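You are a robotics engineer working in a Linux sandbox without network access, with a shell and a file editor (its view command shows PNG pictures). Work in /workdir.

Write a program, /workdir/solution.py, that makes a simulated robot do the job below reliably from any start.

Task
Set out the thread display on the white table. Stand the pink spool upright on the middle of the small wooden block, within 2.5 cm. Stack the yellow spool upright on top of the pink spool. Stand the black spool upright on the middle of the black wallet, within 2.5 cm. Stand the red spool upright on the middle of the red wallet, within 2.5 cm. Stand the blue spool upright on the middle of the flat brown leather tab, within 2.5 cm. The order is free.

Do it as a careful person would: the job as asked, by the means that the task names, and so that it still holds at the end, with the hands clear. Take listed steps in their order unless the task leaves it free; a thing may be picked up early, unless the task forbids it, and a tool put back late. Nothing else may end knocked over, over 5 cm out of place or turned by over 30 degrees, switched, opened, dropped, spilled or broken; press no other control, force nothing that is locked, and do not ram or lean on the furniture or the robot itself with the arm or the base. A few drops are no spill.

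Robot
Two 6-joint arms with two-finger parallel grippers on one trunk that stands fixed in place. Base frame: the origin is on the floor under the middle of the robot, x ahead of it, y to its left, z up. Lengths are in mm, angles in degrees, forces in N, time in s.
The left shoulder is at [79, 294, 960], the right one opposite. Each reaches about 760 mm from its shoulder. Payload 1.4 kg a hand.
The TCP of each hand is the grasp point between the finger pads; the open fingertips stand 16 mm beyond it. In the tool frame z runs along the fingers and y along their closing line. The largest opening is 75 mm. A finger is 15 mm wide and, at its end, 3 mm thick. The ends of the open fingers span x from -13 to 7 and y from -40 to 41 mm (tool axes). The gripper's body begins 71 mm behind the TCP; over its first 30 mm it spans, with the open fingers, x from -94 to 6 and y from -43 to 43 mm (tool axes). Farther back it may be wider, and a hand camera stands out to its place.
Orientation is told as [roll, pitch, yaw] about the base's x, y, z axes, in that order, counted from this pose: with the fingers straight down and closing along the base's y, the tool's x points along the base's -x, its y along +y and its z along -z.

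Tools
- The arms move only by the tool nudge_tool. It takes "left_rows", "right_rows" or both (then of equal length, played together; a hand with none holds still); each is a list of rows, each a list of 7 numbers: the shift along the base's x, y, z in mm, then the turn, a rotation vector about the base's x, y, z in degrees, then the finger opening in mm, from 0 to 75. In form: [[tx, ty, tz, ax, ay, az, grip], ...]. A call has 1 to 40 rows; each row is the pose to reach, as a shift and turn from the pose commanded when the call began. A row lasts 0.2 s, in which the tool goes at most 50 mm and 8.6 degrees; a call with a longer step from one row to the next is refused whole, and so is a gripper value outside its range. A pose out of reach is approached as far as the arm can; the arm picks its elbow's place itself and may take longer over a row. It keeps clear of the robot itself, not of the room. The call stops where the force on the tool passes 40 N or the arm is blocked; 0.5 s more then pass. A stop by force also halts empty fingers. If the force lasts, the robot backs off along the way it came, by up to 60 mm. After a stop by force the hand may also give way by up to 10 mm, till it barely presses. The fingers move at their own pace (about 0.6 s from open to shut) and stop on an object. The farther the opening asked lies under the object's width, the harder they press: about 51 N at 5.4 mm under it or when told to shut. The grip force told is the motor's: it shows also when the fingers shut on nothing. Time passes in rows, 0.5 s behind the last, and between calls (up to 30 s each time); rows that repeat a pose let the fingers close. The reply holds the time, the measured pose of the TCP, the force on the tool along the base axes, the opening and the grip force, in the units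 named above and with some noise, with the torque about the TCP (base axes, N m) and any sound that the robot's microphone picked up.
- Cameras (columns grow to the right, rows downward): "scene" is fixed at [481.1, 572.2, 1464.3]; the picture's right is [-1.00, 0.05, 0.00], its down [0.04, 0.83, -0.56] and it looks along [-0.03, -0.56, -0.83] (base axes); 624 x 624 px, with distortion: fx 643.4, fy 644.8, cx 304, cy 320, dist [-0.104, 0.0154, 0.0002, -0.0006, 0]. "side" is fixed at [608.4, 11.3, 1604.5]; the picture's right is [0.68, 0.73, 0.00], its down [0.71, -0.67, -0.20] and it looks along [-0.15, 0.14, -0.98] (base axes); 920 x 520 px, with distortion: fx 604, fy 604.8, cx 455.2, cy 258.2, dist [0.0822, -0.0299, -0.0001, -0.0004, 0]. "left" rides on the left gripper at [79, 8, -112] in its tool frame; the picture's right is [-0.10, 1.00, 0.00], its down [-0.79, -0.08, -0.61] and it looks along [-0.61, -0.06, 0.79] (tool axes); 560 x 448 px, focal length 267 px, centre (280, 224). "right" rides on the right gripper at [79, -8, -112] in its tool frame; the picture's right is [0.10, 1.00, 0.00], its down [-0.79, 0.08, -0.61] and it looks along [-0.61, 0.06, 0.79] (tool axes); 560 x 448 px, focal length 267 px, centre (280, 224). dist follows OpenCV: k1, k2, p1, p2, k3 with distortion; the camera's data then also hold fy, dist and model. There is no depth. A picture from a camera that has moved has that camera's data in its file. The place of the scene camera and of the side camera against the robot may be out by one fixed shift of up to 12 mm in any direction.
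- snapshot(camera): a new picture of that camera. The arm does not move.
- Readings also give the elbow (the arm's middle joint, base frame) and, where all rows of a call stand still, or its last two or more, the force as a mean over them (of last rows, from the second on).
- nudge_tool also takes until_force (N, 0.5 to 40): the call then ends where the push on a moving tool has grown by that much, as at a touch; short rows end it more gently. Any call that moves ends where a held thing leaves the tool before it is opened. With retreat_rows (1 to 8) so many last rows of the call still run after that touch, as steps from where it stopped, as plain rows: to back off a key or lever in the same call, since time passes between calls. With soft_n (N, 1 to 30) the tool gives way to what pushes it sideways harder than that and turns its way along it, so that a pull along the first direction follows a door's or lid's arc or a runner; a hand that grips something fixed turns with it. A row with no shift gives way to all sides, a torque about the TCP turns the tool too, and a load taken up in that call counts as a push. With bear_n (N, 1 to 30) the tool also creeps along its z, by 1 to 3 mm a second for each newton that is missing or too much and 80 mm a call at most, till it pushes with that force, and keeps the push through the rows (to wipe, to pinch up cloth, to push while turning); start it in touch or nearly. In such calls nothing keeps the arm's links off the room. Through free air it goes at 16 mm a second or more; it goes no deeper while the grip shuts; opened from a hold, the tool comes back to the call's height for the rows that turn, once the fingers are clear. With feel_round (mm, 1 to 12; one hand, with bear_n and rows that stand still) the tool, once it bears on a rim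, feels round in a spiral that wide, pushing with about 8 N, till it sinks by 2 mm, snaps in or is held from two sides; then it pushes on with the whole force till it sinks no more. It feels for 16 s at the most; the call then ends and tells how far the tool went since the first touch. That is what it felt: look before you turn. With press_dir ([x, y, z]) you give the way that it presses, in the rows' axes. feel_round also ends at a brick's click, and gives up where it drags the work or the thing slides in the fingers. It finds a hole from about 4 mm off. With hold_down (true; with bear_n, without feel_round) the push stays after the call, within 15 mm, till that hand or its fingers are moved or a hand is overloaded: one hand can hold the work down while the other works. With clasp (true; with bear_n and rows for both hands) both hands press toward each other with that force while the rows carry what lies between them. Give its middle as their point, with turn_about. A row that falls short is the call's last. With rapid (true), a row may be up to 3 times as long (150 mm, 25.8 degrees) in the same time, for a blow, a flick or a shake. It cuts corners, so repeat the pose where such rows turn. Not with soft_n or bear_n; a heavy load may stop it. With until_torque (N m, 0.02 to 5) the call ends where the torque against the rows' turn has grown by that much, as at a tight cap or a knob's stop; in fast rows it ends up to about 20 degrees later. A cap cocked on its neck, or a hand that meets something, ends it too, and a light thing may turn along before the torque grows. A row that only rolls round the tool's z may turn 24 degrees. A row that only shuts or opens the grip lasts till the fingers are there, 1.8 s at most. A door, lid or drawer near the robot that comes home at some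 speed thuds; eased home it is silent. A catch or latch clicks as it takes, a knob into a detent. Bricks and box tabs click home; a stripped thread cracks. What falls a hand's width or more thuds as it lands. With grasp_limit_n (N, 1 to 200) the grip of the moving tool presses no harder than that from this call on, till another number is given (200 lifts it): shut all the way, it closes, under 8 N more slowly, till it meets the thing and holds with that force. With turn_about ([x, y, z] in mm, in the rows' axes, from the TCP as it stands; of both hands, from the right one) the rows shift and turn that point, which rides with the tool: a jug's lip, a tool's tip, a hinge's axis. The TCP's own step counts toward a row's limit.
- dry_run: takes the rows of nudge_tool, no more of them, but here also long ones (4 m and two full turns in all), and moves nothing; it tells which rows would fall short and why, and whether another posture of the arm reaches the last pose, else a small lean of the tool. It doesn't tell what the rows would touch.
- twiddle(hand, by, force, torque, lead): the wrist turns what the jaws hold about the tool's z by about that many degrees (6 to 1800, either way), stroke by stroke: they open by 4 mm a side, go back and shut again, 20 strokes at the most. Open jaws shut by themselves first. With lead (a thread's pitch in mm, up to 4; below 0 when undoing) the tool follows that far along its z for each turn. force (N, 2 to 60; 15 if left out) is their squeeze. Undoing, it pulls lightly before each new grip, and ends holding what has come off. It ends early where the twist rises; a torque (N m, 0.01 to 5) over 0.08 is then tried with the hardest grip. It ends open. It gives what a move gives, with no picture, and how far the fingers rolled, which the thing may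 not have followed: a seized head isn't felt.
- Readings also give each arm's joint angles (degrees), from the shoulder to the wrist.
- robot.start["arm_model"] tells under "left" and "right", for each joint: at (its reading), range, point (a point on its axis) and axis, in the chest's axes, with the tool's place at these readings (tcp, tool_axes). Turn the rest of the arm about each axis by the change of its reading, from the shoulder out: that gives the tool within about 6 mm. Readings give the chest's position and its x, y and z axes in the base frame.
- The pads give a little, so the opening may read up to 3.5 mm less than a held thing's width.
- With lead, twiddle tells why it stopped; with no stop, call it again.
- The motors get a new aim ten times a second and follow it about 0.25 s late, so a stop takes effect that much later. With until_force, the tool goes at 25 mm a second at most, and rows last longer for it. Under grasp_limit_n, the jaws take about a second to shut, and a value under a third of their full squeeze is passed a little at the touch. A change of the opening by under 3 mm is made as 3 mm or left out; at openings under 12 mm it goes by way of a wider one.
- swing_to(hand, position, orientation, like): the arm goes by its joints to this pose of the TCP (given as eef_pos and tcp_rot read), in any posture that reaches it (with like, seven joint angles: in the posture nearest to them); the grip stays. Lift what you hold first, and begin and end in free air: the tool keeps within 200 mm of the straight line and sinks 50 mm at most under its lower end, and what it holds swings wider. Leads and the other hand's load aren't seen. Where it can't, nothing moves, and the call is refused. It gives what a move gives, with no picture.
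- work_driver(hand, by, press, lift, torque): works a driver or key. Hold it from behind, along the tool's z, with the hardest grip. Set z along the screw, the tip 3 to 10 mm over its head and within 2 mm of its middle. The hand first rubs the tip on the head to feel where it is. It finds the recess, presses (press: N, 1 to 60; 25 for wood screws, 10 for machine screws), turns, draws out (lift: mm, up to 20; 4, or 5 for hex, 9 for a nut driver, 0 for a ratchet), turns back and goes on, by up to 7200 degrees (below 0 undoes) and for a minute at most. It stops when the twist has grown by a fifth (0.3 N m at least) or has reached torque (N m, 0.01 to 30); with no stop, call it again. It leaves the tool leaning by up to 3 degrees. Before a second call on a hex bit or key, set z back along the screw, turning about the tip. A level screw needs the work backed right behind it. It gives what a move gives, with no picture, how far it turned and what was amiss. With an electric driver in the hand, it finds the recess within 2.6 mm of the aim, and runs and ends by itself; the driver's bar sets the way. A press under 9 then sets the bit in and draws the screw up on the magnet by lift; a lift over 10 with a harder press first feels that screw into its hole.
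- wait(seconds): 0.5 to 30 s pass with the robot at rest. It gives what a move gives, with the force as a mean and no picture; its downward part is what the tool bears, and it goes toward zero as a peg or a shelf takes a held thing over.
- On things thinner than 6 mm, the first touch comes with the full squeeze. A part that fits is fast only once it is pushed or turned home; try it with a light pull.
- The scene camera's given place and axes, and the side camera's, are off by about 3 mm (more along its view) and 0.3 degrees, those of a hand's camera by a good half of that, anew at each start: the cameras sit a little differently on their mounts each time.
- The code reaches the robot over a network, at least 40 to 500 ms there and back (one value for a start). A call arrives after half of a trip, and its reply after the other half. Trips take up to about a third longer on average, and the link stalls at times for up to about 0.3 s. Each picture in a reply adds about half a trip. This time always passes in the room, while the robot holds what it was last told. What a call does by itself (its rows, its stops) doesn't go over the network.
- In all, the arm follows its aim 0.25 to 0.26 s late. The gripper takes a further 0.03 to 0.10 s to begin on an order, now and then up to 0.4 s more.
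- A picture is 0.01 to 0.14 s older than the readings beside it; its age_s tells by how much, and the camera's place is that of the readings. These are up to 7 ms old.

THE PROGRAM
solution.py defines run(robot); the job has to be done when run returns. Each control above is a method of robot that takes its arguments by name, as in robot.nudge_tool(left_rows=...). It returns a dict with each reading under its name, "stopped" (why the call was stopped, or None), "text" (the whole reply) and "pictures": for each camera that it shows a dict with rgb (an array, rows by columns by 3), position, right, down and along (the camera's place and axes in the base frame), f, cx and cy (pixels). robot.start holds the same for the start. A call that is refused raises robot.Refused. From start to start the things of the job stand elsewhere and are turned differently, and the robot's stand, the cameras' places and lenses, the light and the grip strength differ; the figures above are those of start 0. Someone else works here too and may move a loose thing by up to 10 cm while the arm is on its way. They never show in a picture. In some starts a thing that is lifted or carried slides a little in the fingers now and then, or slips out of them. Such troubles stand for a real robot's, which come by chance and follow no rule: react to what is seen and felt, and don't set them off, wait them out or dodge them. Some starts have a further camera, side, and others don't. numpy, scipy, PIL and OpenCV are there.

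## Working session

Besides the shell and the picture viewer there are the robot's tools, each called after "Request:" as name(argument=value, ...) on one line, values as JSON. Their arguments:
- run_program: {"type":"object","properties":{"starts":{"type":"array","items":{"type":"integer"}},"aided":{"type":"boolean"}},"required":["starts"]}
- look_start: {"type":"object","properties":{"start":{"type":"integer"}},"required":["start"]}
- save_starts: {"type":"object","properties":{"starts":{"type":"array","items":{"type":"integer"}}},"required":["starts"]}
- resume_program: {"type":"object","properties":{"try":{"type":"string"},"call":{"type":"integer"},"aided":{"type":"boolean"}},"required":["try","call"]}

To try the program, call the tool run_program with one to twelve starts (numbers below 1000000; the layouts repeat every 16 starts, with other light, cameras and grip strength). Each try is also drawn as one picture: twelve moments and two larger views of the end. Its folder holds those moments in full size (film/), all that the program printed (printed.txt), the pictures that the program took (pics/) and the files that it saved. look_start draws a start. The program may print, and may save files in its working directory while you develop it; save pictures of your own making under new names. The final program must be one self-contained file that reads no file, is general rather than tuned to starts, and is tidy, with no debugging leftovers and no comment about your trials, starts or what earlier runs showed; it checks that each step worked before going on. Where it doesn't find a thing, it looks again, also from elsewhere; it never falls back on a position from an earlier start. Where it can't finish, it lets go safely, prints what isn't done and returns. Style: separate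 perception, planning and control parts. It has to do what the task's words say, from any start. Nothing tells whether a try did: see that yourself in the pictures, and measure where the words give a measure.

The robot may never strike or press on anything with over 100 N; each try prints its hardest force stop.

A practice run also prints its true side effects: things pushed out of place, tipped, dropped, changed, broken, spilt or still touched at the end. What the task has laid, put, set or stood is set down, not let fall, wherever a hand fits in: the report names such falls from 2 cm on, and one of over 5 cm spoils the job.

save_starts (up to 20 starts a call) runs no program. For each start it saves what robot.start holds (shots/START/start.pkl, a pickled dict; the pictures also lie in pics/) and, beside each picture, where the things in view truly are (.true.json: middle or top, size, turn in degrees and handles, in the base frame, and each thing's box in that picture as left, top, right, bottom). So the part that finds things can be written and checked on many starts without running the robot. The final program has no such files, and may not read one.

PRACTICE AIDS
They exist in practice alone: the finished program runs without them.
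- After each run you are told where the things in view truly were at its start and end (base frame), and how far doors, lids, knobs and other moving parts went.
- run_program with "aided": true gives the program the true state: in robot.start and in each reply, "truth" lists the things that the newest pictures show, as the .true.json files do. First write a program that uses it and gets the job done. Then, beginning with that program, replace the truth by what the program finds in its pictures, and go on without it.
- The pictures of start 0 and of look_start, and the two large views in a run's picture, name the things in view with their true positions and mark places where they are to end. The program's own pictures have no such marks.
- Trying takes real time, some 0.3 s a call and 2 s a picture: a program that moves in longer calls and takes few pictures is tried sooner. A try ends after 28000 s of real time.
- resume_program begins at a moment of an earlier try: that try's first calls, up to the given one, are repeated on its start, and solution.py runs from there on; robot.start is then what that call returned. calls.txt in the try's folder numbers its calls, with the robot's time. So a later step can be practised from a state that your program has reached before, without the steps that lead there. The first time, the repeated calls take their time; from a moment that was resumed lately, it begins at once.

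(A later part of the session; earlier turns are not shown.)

```bash
cd /workdir/dev; sed -n 1,420p p2_perc.py
```

```text
# ==================================================================================================
# Perception
# ==================================================================================================

# Hue and its half range in degrees, least and greatest saturation, least brightness.
PAINTS = {"blue": (223, 15, 0.37, 2, 0.12), "yellow": (44.5, 8, 0.48, 2, 0.25),
          "pink": (-1, 19, 0.11, 0.52, 0.3), "red": (1, 11, 0.42, 2, 0.15),
          "wood": (31.5, 5, 0.48, 2, 0.2), "leather": (22.5, 5, 0.41, 2, 0.15)}
GOOD_MATCH = 0.55
LEAST_SUPPORT, FIRM_SUPPORT = 0.12, 0.5
CELL = 4.0
GRID = np.stack(np.meshgrid(*(np.arange(*ends, CELL) for ends in WORK_AREA.T), 0, indexing="ij"), -1)[:, :, 0]
Match = namedtuple("Match", "score seen")
Load = namedtuple("Load", "name in_hand as_grasped")
Masks = namedtuple("Masks", "hidden backdrop alike")


def fill_hull(image, pixels):
    hull = cv2.convexHull(np.round(np.clip(pixels, -3000, 3000) * 8).astype(np.int32))
    cv2.fillConvexPoly(image, hull, 1, cv2.LINE_8, 3)


def square(width):
    return np.ones((width, width), np.uint8)


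def opened(mask, width):
    """The mask without its parts narrower than width."""
    return cv2.morphologyEx(mask.astype(np.uint8), cv2.MORPH_OPEN, square(width))


def sample(image, pixels):
    pixels = pixels.astype(np.float32)
    return cv2.remap(image, pixels[..., 0], pixels[..., 1], cv2.INTER_LINEAR,
                     borderMode=cv2.BORDER_REPLICATE)


def camera_pose(picture):
    axes = np.array([picture["right"], picture["down"], picture["along"]]).T
    return make_pose(picture["position"], Rotation.from_matrix(axes).as_matrix())


class View:
    """One picture with its camera model. Its pose, colours and hidden parts are set by the World."""

    def __init__(self, camera, picture):
        self.camera, self.raw = camera, picture["rgb"].astype(np.float32)
        self.given = self.pose = camera_pose(picture)
        self.focal = np.array([picture["f"], picture.get("fy", picture["f"])])
        self.centre = np.array([picture["cx"], picture["cy"]]) - 0.5
        self.distortion = picture.get("dist")
        self.size = np.array(self.raw.shape[1::-1])
        self.hidden = np.zeros(self.raw.shape[:2], np.uint8)
        self.joints = self.rgb = self.light = self.hsv = None
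        self.layers, self.tolerance = {}, 18

    @property
    def eye(self):
        return self.pose[:3, 3]

    def depth(self, points):
        return (points - self.eye) @ self.pose[:3, 2]

    def project(self, points):
        local = (points - self.eye) @ self.pose[:3, :3]
        flat = local[..., :2] / np.maximum(local[..., 2:], 5)
        if self.distortion is not None:
            k1, k2, p1, p2, k3 = self.distortion
            x, y = flat[..., 0], flat[..., 1]
            r2 = np.minimum(x * x + y * y, 1.5)
            gain = 1 + r2 * (k1 + r2 * (k2 + r2 * k3))
            flat = np.stack([x * gain + 2 * p1 * x * y + p2 * (r2 + 2 * x * x),
                             y * gain + 2 * p2 * x * y + p1 * (r2 + 2 * y * y)], -1)
        return flat * self.focal + self.centre

    def slopes(self, points):
        """Pixels moved per mm along each axis, as n x 2 x 3."""
        return np.stack([self.project(points + a / 2) - self.project(points - a / 2)
                         for a in np.eye(3)], -1)

    def at_height(self, pixel, height):
        """The point at that height which shows at the pixel; None if the ray does not get there."""
        aim = np.array(pixel, float)
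        for _ in range(4):
            ray = self.pose[:3, :3] @ np.append((aim - self.centre) / self.focal, 1)
            aim += pixel - self.project(self.eye + 100 * ray)
        if ray[2] > -0.05 or height > self.eye[2]:
            return None
        return self.eye + ray * (height - self.eye[2]) / ray[2]

    def inside(self, pixels):
        return ((pixels >= 1) & (pixels <= self.size - 2)).all(-1)

    def white_level(self):
        """The colour of the lit table top, from the bright part of the area before the robot."""
        spots = corners(np.arange(400, 800, 8), np.arange(-280, 280, 8), [0])
        pixels = self.project(spots)
        pixels = pixels[self.inside(pixels)].astype(int)
        colours = self.raw[pixels[:, 1], pixels[:, 0]] if len(pixels) > 200 else self.raw.reshape(-1, 3)
        brightness = colours.mean(1)
        level = np.percentile(brightness, 90)
        bright = colours[brightness > 0.6 * level]
        bright = bright[bright.max(1) <= max(249, np.percentile(bright.max(1), 10))]
        return level * np.median(bright / bright.mean(1, keepdims=True), axis=0)

    def balance(self, white):
        self.rgb = (self.raw / white).astype(np.float32)
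        self.light = self.rgb ** 2.2
        self.hsv = cv2.cvtColor(cv2.GaussianBlur(self.rgb, (0, 0), 0.7), cv2.COLOR_RGB2HSV)

    def layer(self, paint):
        """How much each pixel looks like the paint, from 0 to 1."""
        if paint not in self.layers:
            hue, saturation, value = cv2.split(self.hsv)
            if paint == "table":
                likeness = self._table_pixels()
            elif paint == "black":
                likeness = ramp(value, 0.42, 0.30) * ramp(saturation * value, 0.12, 0.07)
            elif paint == "white":
                paleness = self.rgb.min(2) + 0.05
                ridges = paleness / cv2.morphologyEx(cv2.blur(paleness, (2, 2)), cv2.MORPH_OPEN, square(7))
                likeness = np.maximum(ramp(value, 0.28, 0.40) * ramp(saturation, 0.32, 0.18), ramp(ridges, 1.25, 1.6))
            else:
                middle, spread, palest, richest, darkest = PAINTS[paint]
                if paint + " spool" in GOALS:
                    palest = np.maximum(palest * self._thread_richness(), 0.11)
                likeness = (ramp(np.abs((hue - middle + 180) % 360 - 180), 1.25 * spread, 0.8 * spread)
                            * ramp(saturation, 0.85 * palest, 1.15 * palest)
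                            * ramp(saturation, 1.1 * richest, 0.9 * richest)
                            * ramp(value, 0.7 * darkest, darkest))
            self.layers[paint] = likeness.astype(np.float32)
        return self.layers[paint]

    def _table_pixels(self):
        """Pale, smooth regions that reach the brightness of the white top somewhere."""
        _, saturation, value = cv2.split(cv2.cvtColor(cv2.GaussianBlur(self.rgb, (0, 0), 1.2), cv2.COLOR_RGB2HSV))
        slope = np.hypot(*np.gradient(np.log(value + 0.02)))
        smooth = ((saturation < 0.2) & (value > 0.4) & (slope < 0.03)).astype(np.uint8)
        count, labels = cv2.connectedComponents(smooth, connectivity=4)
        white = np.bincount(labels[value > 0.85], minlength=count) > 150
        white[0] = False
        return cv2.dilate(white[labels].astype(np.uint8), square(5))

    def _thread_richness(self):
        """The share of its saturation that upright thread keeps: seen steeply it mirrors the table."""
        flat = (np.indices(self.size).T - self.centre) / self.focal
        rays = unit(np.dstack([flat, np.ones(flat.shape[:2])])) @ self.pose[:3, :3].T
        return np.interp(np.hypot(rays[..., 0], rays[..., 1]), [0.25, 0.65], [0.55, 1])

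    def cover(self, mask, points):
        """Marks the picture of a convex body in the mask."""
        if self.depth(points).max() > 15:
            fill_hull(mask, self.project(points))

    def shows(self, name, pose):
        """Whether the thing would lie before the camera and at least partly in the picture."""
        hull = place_points(pose, SHAPES[name].hull)
        pixels = self.project(hull)
        return (self.depth(hull).min() > 25 and (pixels.max(0) > 0).all()
                and (pixels.min(0) < self.size).all())

    def outline(self, name, pose):
        """The thing's outline as points in space, their pixels, and outward normals in the picture."""
        points, tangents, outward = SHAPES[name].outline(pose[:3, :3].T @ (self.eye - pose[:3, 3]))
        points = place_points(pose, points)
        pixels = self.project(points)
        along, away = (self.project(points + 0.1 * d @ pose[:3, :3].T) - pixels for d in (tangents, outward))
        normals = unit(along)[:, ::-1] * [1, -1]
        return points, pixels, normals * np.sign((normals * away).sum(1, keepdims=True))


def match_region(view, name, pose, masks, radius):
    """Scores the thing's coloured region at each shift up to radius, as maps of score and share seen.

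    Paint is no sign before a thing of the same paint; white flanges are one before any painted thing.
    """
    shape = SHAPES[name]
    outline, hull = view.outline(name, pose)[1], view.project(place_points(pose, shape.hull))
    rim = int(np.clip(0.12 * np.ptp(hull, axis=0).min(), 3, 8))
    low = np.floor(np.maximum(hull.min(0), -radius - 60)).astype(int) - rim - 1
    high = np.ceil(np.minimum(hull.max(0), view.size + radius + 60)).astype(int) + rim + 2
    body, painted = np.zeros((2, *(high - low)[::-1]), np.uint8)
    if isinstance(shape, Spool):
        fill_hull(body, hull - low)
        cv2.fillPoly(painted, [np.round((outline - low) * 8).astype(np.int32)], 1, cv2.LINE_8, 3)
    else:
        fill_hull(painted, outline - low)
    body |= painted
    around, flanges = cv2.dilate(body, square(2 * rim + 1)) - body, body - painted
    painted = cv2.erode(painted, square(3))

    def window(image):
        shift = np.float32([[1, 0, radius - low[0]], [0, 1, radius - low[1]]])
        size = tuple(map(int, high - low + 2 * radius))
        return cv2.warpAffine(image, shift, size, flags=cv2.INTER_NEAREST).astype(np.float32)

    def sums(region, layer, among):
        """The layer's sum over the region and the region's area, both among the given pixels."""
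        return np.array([cv2.matchTemplate(image, region.astype(np.float32), cv2.TM_CCORR)
                         for image in (layer * among, among)])

    def share(found, region, if_unseen):
        doubt = 2 + 0.02 * region.sum()
        return (found[0] + doubt * if_unseen) / (found[1] + doubt)

    visible, paint = window(1 - masks.hidden), window(view.layer(shape.paint))
    plain = visible * (1 - cv2.dilate(window(masks.alike), square(5)))
    signs, strays, whole = sums(painted, paint, plain), sums(around, paint, plain), 1
    if isinstance(shape, Spool):
        white = window(view.layer("white"))
        near_white, backed = cv2.dilate(white, square(3)), visible * cv2.erode(window(masks.backdrop), square(7))
        clearness = ramp(np.linalg.norm(np.cross(pose[:3, 2], unit(view.eye - pose[:3, 3]))), 0.25, 0.45)
        whole = ((0.3 + 0.7 * ramp(share(sums(flanges, white, visible), flanges, 0.6), 0.1, 0.6))
                 * (1 - clearness * ramp(share(sums(painted, paint, visible), painted, 0.6), 0.6, 0.2)))
        signs, strays = clearness * signs, clearness * strays
        if backed.any():
            signs, strays = signs + 3 * sums(flanges, near_white, backed), strays + sums(around, white, backed)
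    score = share(signs, painted, 0.5) - 0.8 * share(strays, around, 0.2)
    return score * whole, np.clip(signs[1] / max(painted.sum(), 90), 0, 1)


def merit(score, seen):
    return (score - 0.3) * ramp(seen, 0, 0.6)


def best_shift(view, name, pose, masks, radius):
    """The shift in the picture at which the thing matches best, and that match."""
    score, seen = match_region(view, name, pose, masks, radius)
    row, column = np.unravel_index(merit(score, seen).argmax(), score.shape)
    return np.array([column, row]) - radius, Match(score[row, column], seen[row, column])


def find_edges(view, name, pose, masks, reach):
    """Seeks the paint's edge across the outline.

    Gives the outline's points with an edge, their normals, how far out the edge lies in pixels,
    and how many points were open to view.
    """
    points, pixels, normals = view.outline(name, pose)
    offsets = np.arange(-reach - 4, reach + 4.1, 0.5)
    probes = pixels[:, None] + offsets[:, None] * normals[:, None]
    sideways = (normals[:, ::-1] * [1, -1])[:, None]
    colour = sum(sample(view.light, probes + k * sideways) for k in (-1, 0, 1)) / 3
    paint = sample(view.layer(SHAPES[name].paint), probes)
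    own = np.zeros_like(masks.alike)
    view.cover(own, place_points(pose, SHAPES[name].hull))
    blocked = (sample(masks.hidden | (masks.alike > cv2.dilate(own, square(3))), probes) > 0) | ~view.inside(probes)
    spots, rows = np.arange(8, len(offsets) - 8), np.arange(len(points))
    drop = sum(paint[:, spots - k] - paint[:, spots + k] for k in (3, 4, 5, 6)) / 4
    drop *= ~(blocked[:, spots - 4] | blocked[:, spots] | blocked[:, spots + 4])
    sharpness = np.linalg.norm(colour[:, spots + 1] - colour[:, spots - 1], axis=2)
    best = (np.maximum(drop, 0) * np.sqrt(sharpness) * (1 - 0.3 * (offsets[spots] / reach) ** 2)).argmax(1)
    profile = colour[rows[:, None], spots[best, None] + np.arange(-5, 6)]
    inner, contrast = profile[:, :3].mean(1), profile[:, -3:].mean(1) - profile[:, :3].mean(1)
    strength = (contrast ** 2).sum(1) + 1e-9
    beyond = np.clip(((profile[:, 1:-1] - inner[:, None]) * contrast[:, None]).sum(2) / strength[:, None], 0, 1)
    misses = offsets[spots[best]] + 0.5 * (4.5 - beyond.sum(1))
    found = (drop[rows, best] > 0.45) & (strength > 0.001)
    return points[found], normals[found], misses[found], (found | ~blocked.any(1)).sum()


def edge_noise(view, name, points):
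    return 0.45 + SHAPES[name].roughness * view.focal[0] / view.depth(points)


def edge_agreement(view, name, pose, masks):
    """The share of the outline along which the picture has an edge of the thing's shape."""
    points, normals, misses, in_view = find_edges(view, name, pose, masks, 2)
    slack = np.column_stack([normals, np.ones(len(points))])
    misses = misses - slack @ np.linalg.solve(slack.T @ slack + 2 * np.eye(3), slack.T @ misses)
    return (1.5 + (np.abs(misses) < edge_noise(view, name, points)).sum()) / (3 + in_view)


def bare_share(view, point, masks):
    """The share of a ring on the table round the point that shows as bare top."""
    pixels = view.project(point * [1, 1, 0] + 32 * about(2, np.arange(24) * np.pi / 12)[:, :, 0])
    open_to_view = view.inside(pixels) & (sample(masks.hidden | masks.backdrop, pixels[None])[0] == 0)
    return (1 + sample(view.layer("table"), pixels[None])[0, open_to_view].sum()) / (2 + open_to_view.sum())


def edge_terms(view, name, pose, masks, reach):
    """Weighted equations rows @ step = misses for a step of the thing that puts it on its edges."""
    points, normals, misses, _ = find_edges(view, name, pose, masks, reach)
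    pull = (normals[:, :, None] * view.slopes(points)).sum(1)
    noise = edge_noise(view, name, points)
    weights = np.sqrt(min(1, 16 / max(len(points), 1)) / (1 + (misses / np.maximum(noise, reach / 3)) ** 2)) / noise
    return np.hstack([pull, np.cross(points - pose[:3, 3], pull)]) * weights[:, None], misses * weights


def fit_alone(view, name, pose, masks, freedom, radius):
    """Fits one thing in a view whose pose is taken as known; freedom's columns are its likely steps."""
    shift = best_shift(view, name, pose, masks, radius)[0]
    rows = view.slopes(middle_of(name, pose)) @ freedom[:3] / 2
    amounts = np.linalg.solve(rows.T @ rows + np.eye(freedom.shape[1]), rows.T @ shift / 2)
    for reach in (8, 6, 4, 3, 2, 2):
        rows, misses = edge_terms(view, name, displaced(pose, freedom @ amounts), masks, reach)
        rows = rows @ freedom
        amounts = amounts + np.linalg.solve(rows.T @ rows + np.eye(len(amounts)), rows.T @ misses - amounts)
    pose = displaced(pose, freedom @ amounts)
    return pose, best_shift(view, name, pose, masks, 1)[1] if view.shows(name, pose) else Match(0, 0)


class World:
    """Where things, cameras and hands truly are: one Gaussian estimate, updated picture by picture.

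    It holds the table's height, a correction of each fixed camera, for each arm the errors of its
    joint readings and of its tool, and for each thing a step from the pose where it was first seen.
    """

    JOINT_PLAY = 0.2 * DEGREE

    def __init__(self, start):
        self.chains = {side: Chain(start, side) for side in SIDES}
        self.fixed_cameras = {camera: picture["position"] - TABLE_GUESS * UP
                              for camera, picture in start["pictures"].items() if camera not in SIDES}
        spreads = {"table": [20.0]}
        spreads.update({camera: [6] * 3 + [0.3 * DEGREE] * 3 for camera in self.fixed_cameras})
        spreads.update({side: [*np.radians([1, 1.5, 2, 3, 2, 3]), 4, 4, 4, *[DEGREE] * 3] for side in SIDES})
        spreads.update({name: [1] * 6 for name in SHAPES})
        ends = np.cumsum([len(spread) for spread in spreads.values()])
        self.slots = {key: np.arange(end - len(spreads[key]), end) for key, end in zip(spreads, ends)}
        self.mean = np.zeros(ends[-1])
        self.covariance = np.diag(np.concatenate(list(spreads.values())) ** 2)
        self.anchors, self.whites, self.held = {}, {}, {}
        self.joints = {side: chain.zero for side, chain in self.chains.items()}
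        self.last_viewed = dict(self.joints)
        self.play, self.openings = dict.fromkeys(SIDES, 0.0), {}
        self.mounts = {side: np.linalg.inv(read_pose(start, side)) @ camera_pose(start["pictures"][side])
                       for side in SIDES}
        self.clutter = Clutter()
        self.take_readings(start)

    # ---- the hands

    def take_readings(self, reply):
        for side in SIDES:
            self._read_arm(side, read_pose(reply, side), np.radians(reply[side + "_joint angles"])[Chain.MOVING])
            self.openings[side] = reply[side + "_grip_width"]

    def _read_arm(self, side, pose, seed):
        joints = self.chains[side].inverse(pose, seed)[0]
        self.play[side] = np.clip(self.play[side] + joints[0] - self.joints[side][0],
                                  -self.JOINT_PLAY, self.JOINT_PLAY)
        self.joints[side] = joints

    def _arm_errors(self, side, state):
        """Joint errors, and the transforms that go before and after the chain to give the true tool."""
        errors = state[self.slots[side]]
        return (errors[:6] - self.play[side] * np.eye(6)[0],
                make_pose(-(TABLE_GUESS + state[0]) * UP), displaced(np.eye(4), errors[6:]))

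    def tool(self, side, joints=None, state=None):
        """The tool's true pose at these joint readings, by default the present ones."""
        offsets, before, after = self._arm_errors(side, self.mean if state is None else state)
        return before @ self.chains[side].forward((self.joints[side] if joints is None else joints) + offsets)[0] @ after

    def joints_for(self, side, poses, seed=None):
        """The joint readings that put the tool truly at the poses, and by how much they fall short."""
        offsets, before, after = self._arm_errors(side, self.mean)
        chain = self.chains[side]
        joints, short = chain.inverse(np.linalg.inv(before) @ poses @ np.linalg.inv(after),
                                      (self.joints[side] if seed is None else seed) + offsets,
                                      chain.low + offsets, chain.high + offsets)
        return joints - offsets, short

    def links(self, side, joints):
        """Shoulder, elbow and wrist of an arm."""
        offsets, before, _ = self._arm_errors(side, self.mean)
        return self.chains[side].forward(joints + offsets)[1][..., 1:4, :] + before[:3, 3]

    # ---- the things

    def pose(self, name):
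        return displaced(self.anchors[name], self.mean[self.slots[name]])

    def poses(self):
        return {name: self.pose(name) for name in self.anchors}

    def put(self, name, pose, spread):
        """Starts a thing afresh, resting at about this pose."""
        slot = self.slots[name]
        self.anchors[name], self.mean[slot] = pose, 0
        self.covariance[slot], self.covariance[:, slot] = 0, 0
        on_table = place_points(pose, SHAPES[name].hull)[:, 2].min() < 1
        rise, lean = (0.2, 0.2 * DEGREE) if on_table else (0.7, 0.5 * DEGREE)
        self.covariance[slot, slot] = np.square([spread, spread, rise, lean, lean, spread * DEGREE])

    def forget(self, name):
        self.anchors.pop(name, None)

    def loosen(self, name, spread):
        """Allows that a thing has shifted a little since it was last seen."""
        slot = self.slots[name][[0, 1, 5]]
        self.covariance[slot, slot] += np.square([spread, spread, spread * DEGREE])

    def grasp(self, side, name):
        """Notes that the fingers have closed on the spool, which brings it midway between them."""
        in_hand = np.linalg.inv(self.tool(side)) @ self.pose(name)
        if in_hand[2, 2] > 0:
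            in_hand = in_hand @ Spool.END_FOR_END
        axis = unit(in_hand[:3, 2] * [1, 0, 1])
        in_hand = make_pose(in_hand[:3, 3] * [1, 0, 1], np.column_stack([np.cross([0, 1, 0], axis), [0, 1, 0], axis]))
        self.held[side] = Load(name, in_hand, in_hand)
        self.forget(name)

    def load_pose(self, side):
        return self.tool(side) @ self.held[side].in_hand

    def release(self, side):
        """Notes that the fingers have let go of the spool, which then rests as it was held."""
        pose, name = self.load_pose(side), self.held.pop(side).name
        spot, resting = (middle_of(name, pose), Spool.LYING) if is_lying(pose) else (pose[:3, 3], np.eye(4))
        heading = about(2, np.arctan2(-pose[0, 1], pose[1, 1]))
        self.put(name, make_pose([*spot[:2], self.level_at(spot[None], name)[0]], heading) @ resting, 3)

    def level_at(self, spots, name):
        """The height at which a thing would rest at each spot: on the table, or a spool on a top."""
        levels = np.zeros(spots.shape[:-1])
        for other, pose in self.poses().items() if name in GOALS else ():
            if (other not in GOALS or other == GOALS[name]) and tilt(pose) < 15 * DEGREE:
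```

```bash
cd /workdir/dev; sed -n 420,730p p2_perc.py
```

```text
            if (other not in GOALS or other == GOALS[name]) and tilt(pose) < 15 * DEGREE:
                inside = place_points(np.linalg.inv(pose), spots * [1, 1, 0] + middle_of(other, pose) * UP)
                over = SHAPES[other].distance(inside) < 0
                levels[over] = np.maximum(levels[over], pose[2, 3] + SHAPES[other].height)
        return levels

    def room(self, points, but):
        """The distance of points from the known things, up to 60 mm."""
        room = np.full(points.shape[:-1], 60.0)
        for name, pose in self.poses().items():
            if name not in but:
                reach = np.linalg.norm(np.ptp(SHAPES[name].hull, axis=0)) / 2 + 60
                near = (np.abs(points - middle_of(name, pose)) < reach).all(-1)
                distance = SHAPES[name].distance(place_points(np.linalg.inv(pose), points[near]))
                room[near] = np.minimum(room[near], distance)
        return room

    # ---- the pictures

    def view(self, camera, picture):
        """Prepares a picture: camera pose, colour balance and the parts hidden by the robot."""
        view = View(camera, picture)
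        if camera in SIDES:
            self._read_arm(camera, view.given @ np.linalg.inv(self.mounts[camera]), self.joints[camera])
            view.joints = self.joints[camera]
            moved = np.abs(view.joints - self.last_viewed[camera])
            self.last_viewed[camera] = view.joints
            drift = np.concatenate([np.minimum(0.5 * moved, 0.12 * DEGREE) + 0.006 * moved,
                                    [0.2 + 0.6 * moved.max()] * 3, [0.05 * DEGREE] * 3])
            self.covariance[self.slots[camera], self.slots[camera]] += drift ** 2
        view.pose = self._camera(view, self.mean)
        if camera not in self.whites:
            self.whites[camera] = view.white_level()
        view.balance(self.whites[camera])
        for side in SIDES:
            self._hide_arm(view, side)
        return view

    def _hide_arm(self, view, side):
        tool, parts = self.tool(side), hand_parts(side, self.openings[side])
        own = side == view.camera
        margin = corners(*[[-1.2, 1.2] if own else [-7, 7]] * 3)
        for part in parts[:4] if own else parts:
            view.cover(view.hidden, place_points(tool, (part[:, None] + margin).reshape(-1, 3)))
        if not own:
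            links = self.links(side, self.joints[side])
            for ends in (links[:2], links[1:]):
                view.cover(view.hidden, (ends[:, None] + corners(*[[-38, 38]] * 3)).reshape(-1, 3))
            if side in self.held:
                self._hide_load(view, side)

    def _hide_load(self, view, side):
        hull = (SHAPES[self.held[side].name].hull[:, None] + corners(*[[-1, 1]] * 3)).reshape(-1, 3)
        view.cover(view.hidden, place_points(self.load_pose(side), hull))

    def _camera(self, view, state):
        if view.camera in SIDES:
            return self.tool(view.camera, view.joints, state) @ self.mounts[view.camera]
        return raised(displaced(view.given, state[self.slots[view.camera]]), -TABLE_GUESS - state[0])

    def _camera_slopes(self, view):
        """The camera's step for each element of the state, as 6 x n."""
        slopes = np.zeros((6, len(self.mean)))
        for k in [0, *self.slots[view.camera]]:
            moved = self._camera(view, self.mean + 1e-4 * (np.arange(len(self.mean)) == k))
            slopes[:, k] = displacement(view.pose, moved) / 1e-4
        return slopes

    def _in_state(self, view, name, rows, camera_slopes):
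        """Turns rows on a thing's step into rows on the state, in which the camera moves too."""
        lever = np.cross(self.pose(name)[:3, 3] - view.eye, rows[:, :3])
        result = -np.hstack([rows[:, :3], rows[:, 3:] + lever]) @ camera_slopes
        result[:, self.slots[name]] += rows
        return result

    def masks(self, view, name, pose):
        """The pixels of what hides a thing, of the slabs behind it, and of what has its paint there."""
        hidden, (backdrop, alike) = view.hidden.copy(), np.zeros((2, *view.hidden.shape), np.uint8)
        hull = place_points(pose, SHAPES[name].hull)
        for other, other_pose in self.poses().items():
            if other == name:
                continue
            other_hull = place_points(other_pose, SHAPES[other].hull)
            below = other_hull[:, 2].max() < hull[:, 2].min() + 4
            above = other_hull[:, 2].min() > hull[:, 2].max() - 4
            nearer = (np.linalg.norm((middle_of(other, other_pose) - view.eye)[:2])
                      < np.linalg.norm((middle_of(name, pose) - view.eye)[:2]))
            if not below and (above or nearer):
                view.cover(hidden, other_hull)
                continue
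            if other not in GOALS:
                view.cover(backdrop, place_points(other_pose, SHAPES[other].core))
            if SHAPES[other].paint == SHAPES[name].paint:
                view.cover(alike, other_hull)
        return Masks(hidden, backdrop, alike)

    def match(self, view, name, pose, radius=1):
        if not view.shows(name, pose):
            return Match(0, 0)
        return best_shift(view, name, pose, self.masks(view, name, pose), radius)[1]

    def absorb(self, view):
        """Updates the estimate from a view; gives for each known thing how well it matches there."""
        prior = self.mean.copy()
        view.pose = self._camera(view, prior)
        names = [name for name, pose in self.poses().items() if view.shows(name, pose)]
        while True:
            self.mean = prior.copy()
            view.pose = self._camera(view, prior)
            information = self._align(view, names, prior)
            matches = {name: self.match(view, name, pose) for name, pose in self.poses().items()}
            doubtful = [name for name in names if matches[name].score < GOOD_MATCH and matches[name].seen > 0.15]
            if not doubtful:
                self.covariance = np.linalg.inv(information)
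                self.covariance = (self.covariance + self.covariance.T) / 2
                if sum(matches[name].seen for name in names) > 1.5:
                    view.tolerance = 4
                return matches
            names = [name for name in names if name not in doubtful]

    def _align(self, view, names, prior):
        """Moves the mean till the named things lie on their edges; gives the information matrix."""
        information = prior_information = np.linalg.inv(self.covariance)
        if not names:
            return information
        camera_slopes = self._camera_slopes(view)

        def solve(rows, misses):
            normal = rows.T @ rows + prior_information
            self.mean = self.mean + np.linalg.solve(normal, rows.T @ misses - prior_information @ (self.mean - prior))
            view.pose = self._camera(view, self.mean)
            return normal

        rows = [self._in_state(view, name, np.hstack([view.slopes(middle_of(name, self.pose(name))),
                                                      np.zeros((2, 3))]), camera_slopes) for name in names]
        spread = np.median([np.sqrt(np.trace(r @ self.covariance @ r.T)) for r in rows])
        radius = int(np.clip(2.5 * spread + 4, 6, 50))
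        total = 0
        for name in names:
            pose = self.pose(name)
            score, seen = match_region(view, name, pose, self.masks(view, name, pose), radius)
            total = total + np.maximum(score, 0) * seen
        total = cv2.GaussianBlur(total, (0, 0), 0.5 + radius / 25)
        shift = np.array(np.unravel_index(total.argmax(), total.shape))[::-1] - radius
        solve(np.vstack(rows) / 4, np.tile(shift, len(names)) / 4)
        for round_, reach in enumerate((12, 12, 9, 7, 5, 3, 2, 2)):
            if round_ % 3 == 0:
                camera_slopes = self._camera_slopes(view)
                masks = {name: self.masks(view, name, self.pose(name)) for name in names}
            terms = [(name, *edge_terms(view, name, self.pose(name), masks[name], min(reach, radius)))
                     for name in names]
            information = solve(np.vstack([self._in_state(view, name, rows, camera_slopes) for name, rows, _ in terms]),
                                np.concatenate([misses for _, _, misses in terms]))
        return information

    def see_load(self, view):
        """Measures how the spool sits in the hand that took this view; gives whether it is there."""
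        name, _, as_grasped = self.held[view.camera]
        tool = self.tool(view.camera)
        pose = tool @ as_grasped
        axes = pose[:3, :3]
        pivot = np.cross(axes[:, 1], pose[:3, 3] - tool[:3, 3])
        freedom = np.vstack([np.column_stack([axes * [1.5, 1, 4], 4 * DEGREE * pivot, np.zeros((3, 2))]),
                             np.column_stack([np.zeros((3, 3)), 4 * DEGREE * axes[:, 1], DEGREE * tool[:3, :3:2]])])
        pose, match = fit_alone(view, name, pose, self.masks(view, name, pose), freedom, 36)
        if match.score > 0.4:
            self.held[view.camera] = Load(name, np.linalg.inv(tool) @ pose, as_grasped)
        self._hide_load(view, view.camera)
        return match.score > 0.4

    def look(self, view, watched):
        if view.camera in self.held:
            self.see_load(view)
        if watched:
            self.loosen(watched, 3)
        return self.absorb(view)

    def _seeds(self, view, name):
        """Spots where the thing would rest if it were one of the best patches of its paint in the view."""
        shape, alike = SHAPES[name], np.zeros_like(view.hidden)
        for other, pose in self.poses().items():
            if other != name and SHAPES[other].paint == shape.paint:
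                view.cover(alike, place_points(pose, SHAPES[other].hull))
        signs = view.layer(shape.paint) * (1 - cv2.dilate(alike, square(7)))
        spots = GRID.copy()
        if name in GOALS:
            signs += view.layer("white") * cv2.erode(alike, square(5))
            spots[..., 2] = self.level_at(GRID, name)
        middles = spots + shape.height / 2 * UP
        pixels = view.project(middles)
        plan = sample(signs * (1 - view.hidden), pixels) * (view.inside(pixels) & (view.depth(middles) > 50))
        width = shape.breadth / CELL
        patches = cv2.GaussianBlur(plan, (0, 0), width / 3) - 1.6 * cv2.GaussianBlur(plan, (0, 0), width)
        peaks = (patches > 0.05) & (patches == cv2.dilate(patches, square(int(width) | 1)))
        return spots[peaks][np.argsort(-patches[peaks])[:7]]

    def _candidates(self, view, name, postures):
        """The poses at which the thing matches well anywhere in the work area of this view."""
        shape, freedom = SHAPES[name], np.diag([8, 8, 0, 0, 0, 10 * DEGREE])[:, [0, 1, 5]]
        for seed in self._seeds(view, name):
            poses = [pose for pose in make_pose(seed) @ postures if view.shows(name, pose)]
            if not poses:
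                continue
            masks, middle = self.masks(view, name, poses[0]), middle_of(name, poses[0])
            radius = int(np.clip((20 + 0.3 * shape.breadth) * view.focal[0] / view.depth(middle), 8, 60))
            (shift, match), pose = max(((best_shift(view, name, pose, masks, radius), pose) for pose in poses),
                                       key=lambda trial: merit(*trial[0][1]))
            spot = view.at_height(view.project(middle) + shift, middle[2])
            if match.score > 0.3 and spot is not None:
                pose = make_pose(spot - middle) @ pose
                if (view.shows(name, pose) and abs(self.level_at(spot[None], name)[0] - seed[2]) < 5
                        and self.room(spot[None], [name])[0] > 4):
                    yield fit_alone(view, name, pose, self.masks(view, name, pose), freedom, 6)[0]

    def _support(self, name, pose, views):
        """The weight of evidence that the views give for a pose."""
        total = 0
        for view in views:
            if view.shows(name, pose):
                masks = self.masks(view, name, pose)
                shift, (score, seen) = best_shift(view, name, pose, masks, view.tolerance)
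                if name in GOALS and score > 0.3:
                    shifted = make_pose(np.linalg.pinv(view.slopes(middle_of(name, pose))) @ shift) @ pose
                    score *= 0.6 + 0.4 * ramp(edge_agreement(view, name, shifted, masks), 0.2, 0.55)
                    if middle_of(name, pose)[2] < Spool.height / 2 + 2:
                        score *= 0.6 + 0.4 * ramp(bare_share(view, middle_of(name, shifted), masks), 0.15, 0.4)
                total += max(score - GOOD_MATCH, -0.25) * ramp(seen, 0.15, 0.7)
        return total

    def search(self, name, views):
        """Looks for a thing all over the views; gives whether it was found in a new place."""
        best, best_support = None, LEAST_SUPPORT
        known = self.pose(name) if name in self.anchors else None
        known_support = -1 if known is None else self._support(name, known, views)
        if known_support > -LEAST_SUPPORT:
            best, best_support = known, max(known_support, 0) + LEAST_SUPPORT
        for postures in SHAPES[name].postures():
            if best_support < FIRM_SUPPORT:
                for pose in [pose for view in views for pose in self._candidates(view, name, postures)]:
                    support = self._support(name, pose, views) - LEAST_SUPPORT * is_lying(pose)
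                    if support > best_support:
                        best, best_support = pose, support
        if best is None:
            self.forget(name)
        elif best is not known:
            self.put(name, best, 6)
        return best is not None and best is not known

    def survey(self, views):
        """Checks all things against the views and searches for those that are not where they were."""
        carried = [load.name for load in self.held.values()]
        for view in views:
            if view.camera in self.held:
                self.see_load(view)
        if not self.anchors:
            for name in SHAPES:
                self.search(name, [view for view in views if view.camera not in SIDES])
        for name in self.anchors:
            self.loosen(name, 3)
        for _ in range(3):
            for view in views:
                self.absorb(view)
            if not any([self.search(name, views) for name in SHAPES if name not in carried]):
                break
        self.clutter.update(views, self.poses())


def read_pose(reply, side):
    """The tool's pose in the base frame as the motors tell it."""
    axes = Rotation.from_euler("xyz", reply[side + "_tcp_rot"], degrees=True).as_matrix()
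    return make_pose(reply[side + "_eef_pos"], axes @ FINGERS_DOWN)


class Clutter:
    """A map of the table top: where it is bare, and where unknown things stand."""

    HEIGHT = 95.0

    def __init__(self):
        self.gaps = np.full(GRID.shape[:2], 1000, np.float32)
        self.front_edge = WORK_AREA[0, 0]

    def update(self, views, poses):
        bare, covered = np.zeros((2, *self.gaps.shape), int)
        for view in views:
            known = view.hidden.copy()
            for name, pose in poses.items():
                view.cover(known, place_points(pose, SHAPES[name].hull))
            pixels = view.project(GRID)
            seen = view.inside(pixels) & (view.depth(GRID) > 50) & (sample(known, pixels) == 0)
            table = sample(view.layer("table"), pixels) > 0.5
            bare += seen & table
            covered += seen & ~table
        for name, pose in poses.items():
            near = SHAPES[name].distance(place_points(np.linalg.inv(pose), GRID + UP))
            bare[near < 20] += 1
            bare[near < 0], covered[near < 0] = 2, 0
        surely_bare = opened((bare > 1) & (covered == 0), 5) > 0
        self.front_edge = GRID[surely_bare, 0].min() if surely_bare.any() else self.front_edge
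        blocked = opened((covered > 0) & (opened(bare > 0, 3) == 0) & (GRID[..., 0] > self.front_edge), 5)
        self.gaps = np.minimum(CELL * cv2.distanceTransform(1 - blocked, cv2.DIST_L2, 5), 1000)

    def distance(self, points):
        cells = np.round((points[..., :2] - WORK_AREA[0]) / CELL).astype(int)
        cells = np.clip(cells, 0, np.array(self.gaps.shape) - 1)
        return np.hypot(self.gaps[cells[..., 0], cells[..., 1]], np.maximum(points[..., 2] - self.HEIGHT, 0))
```

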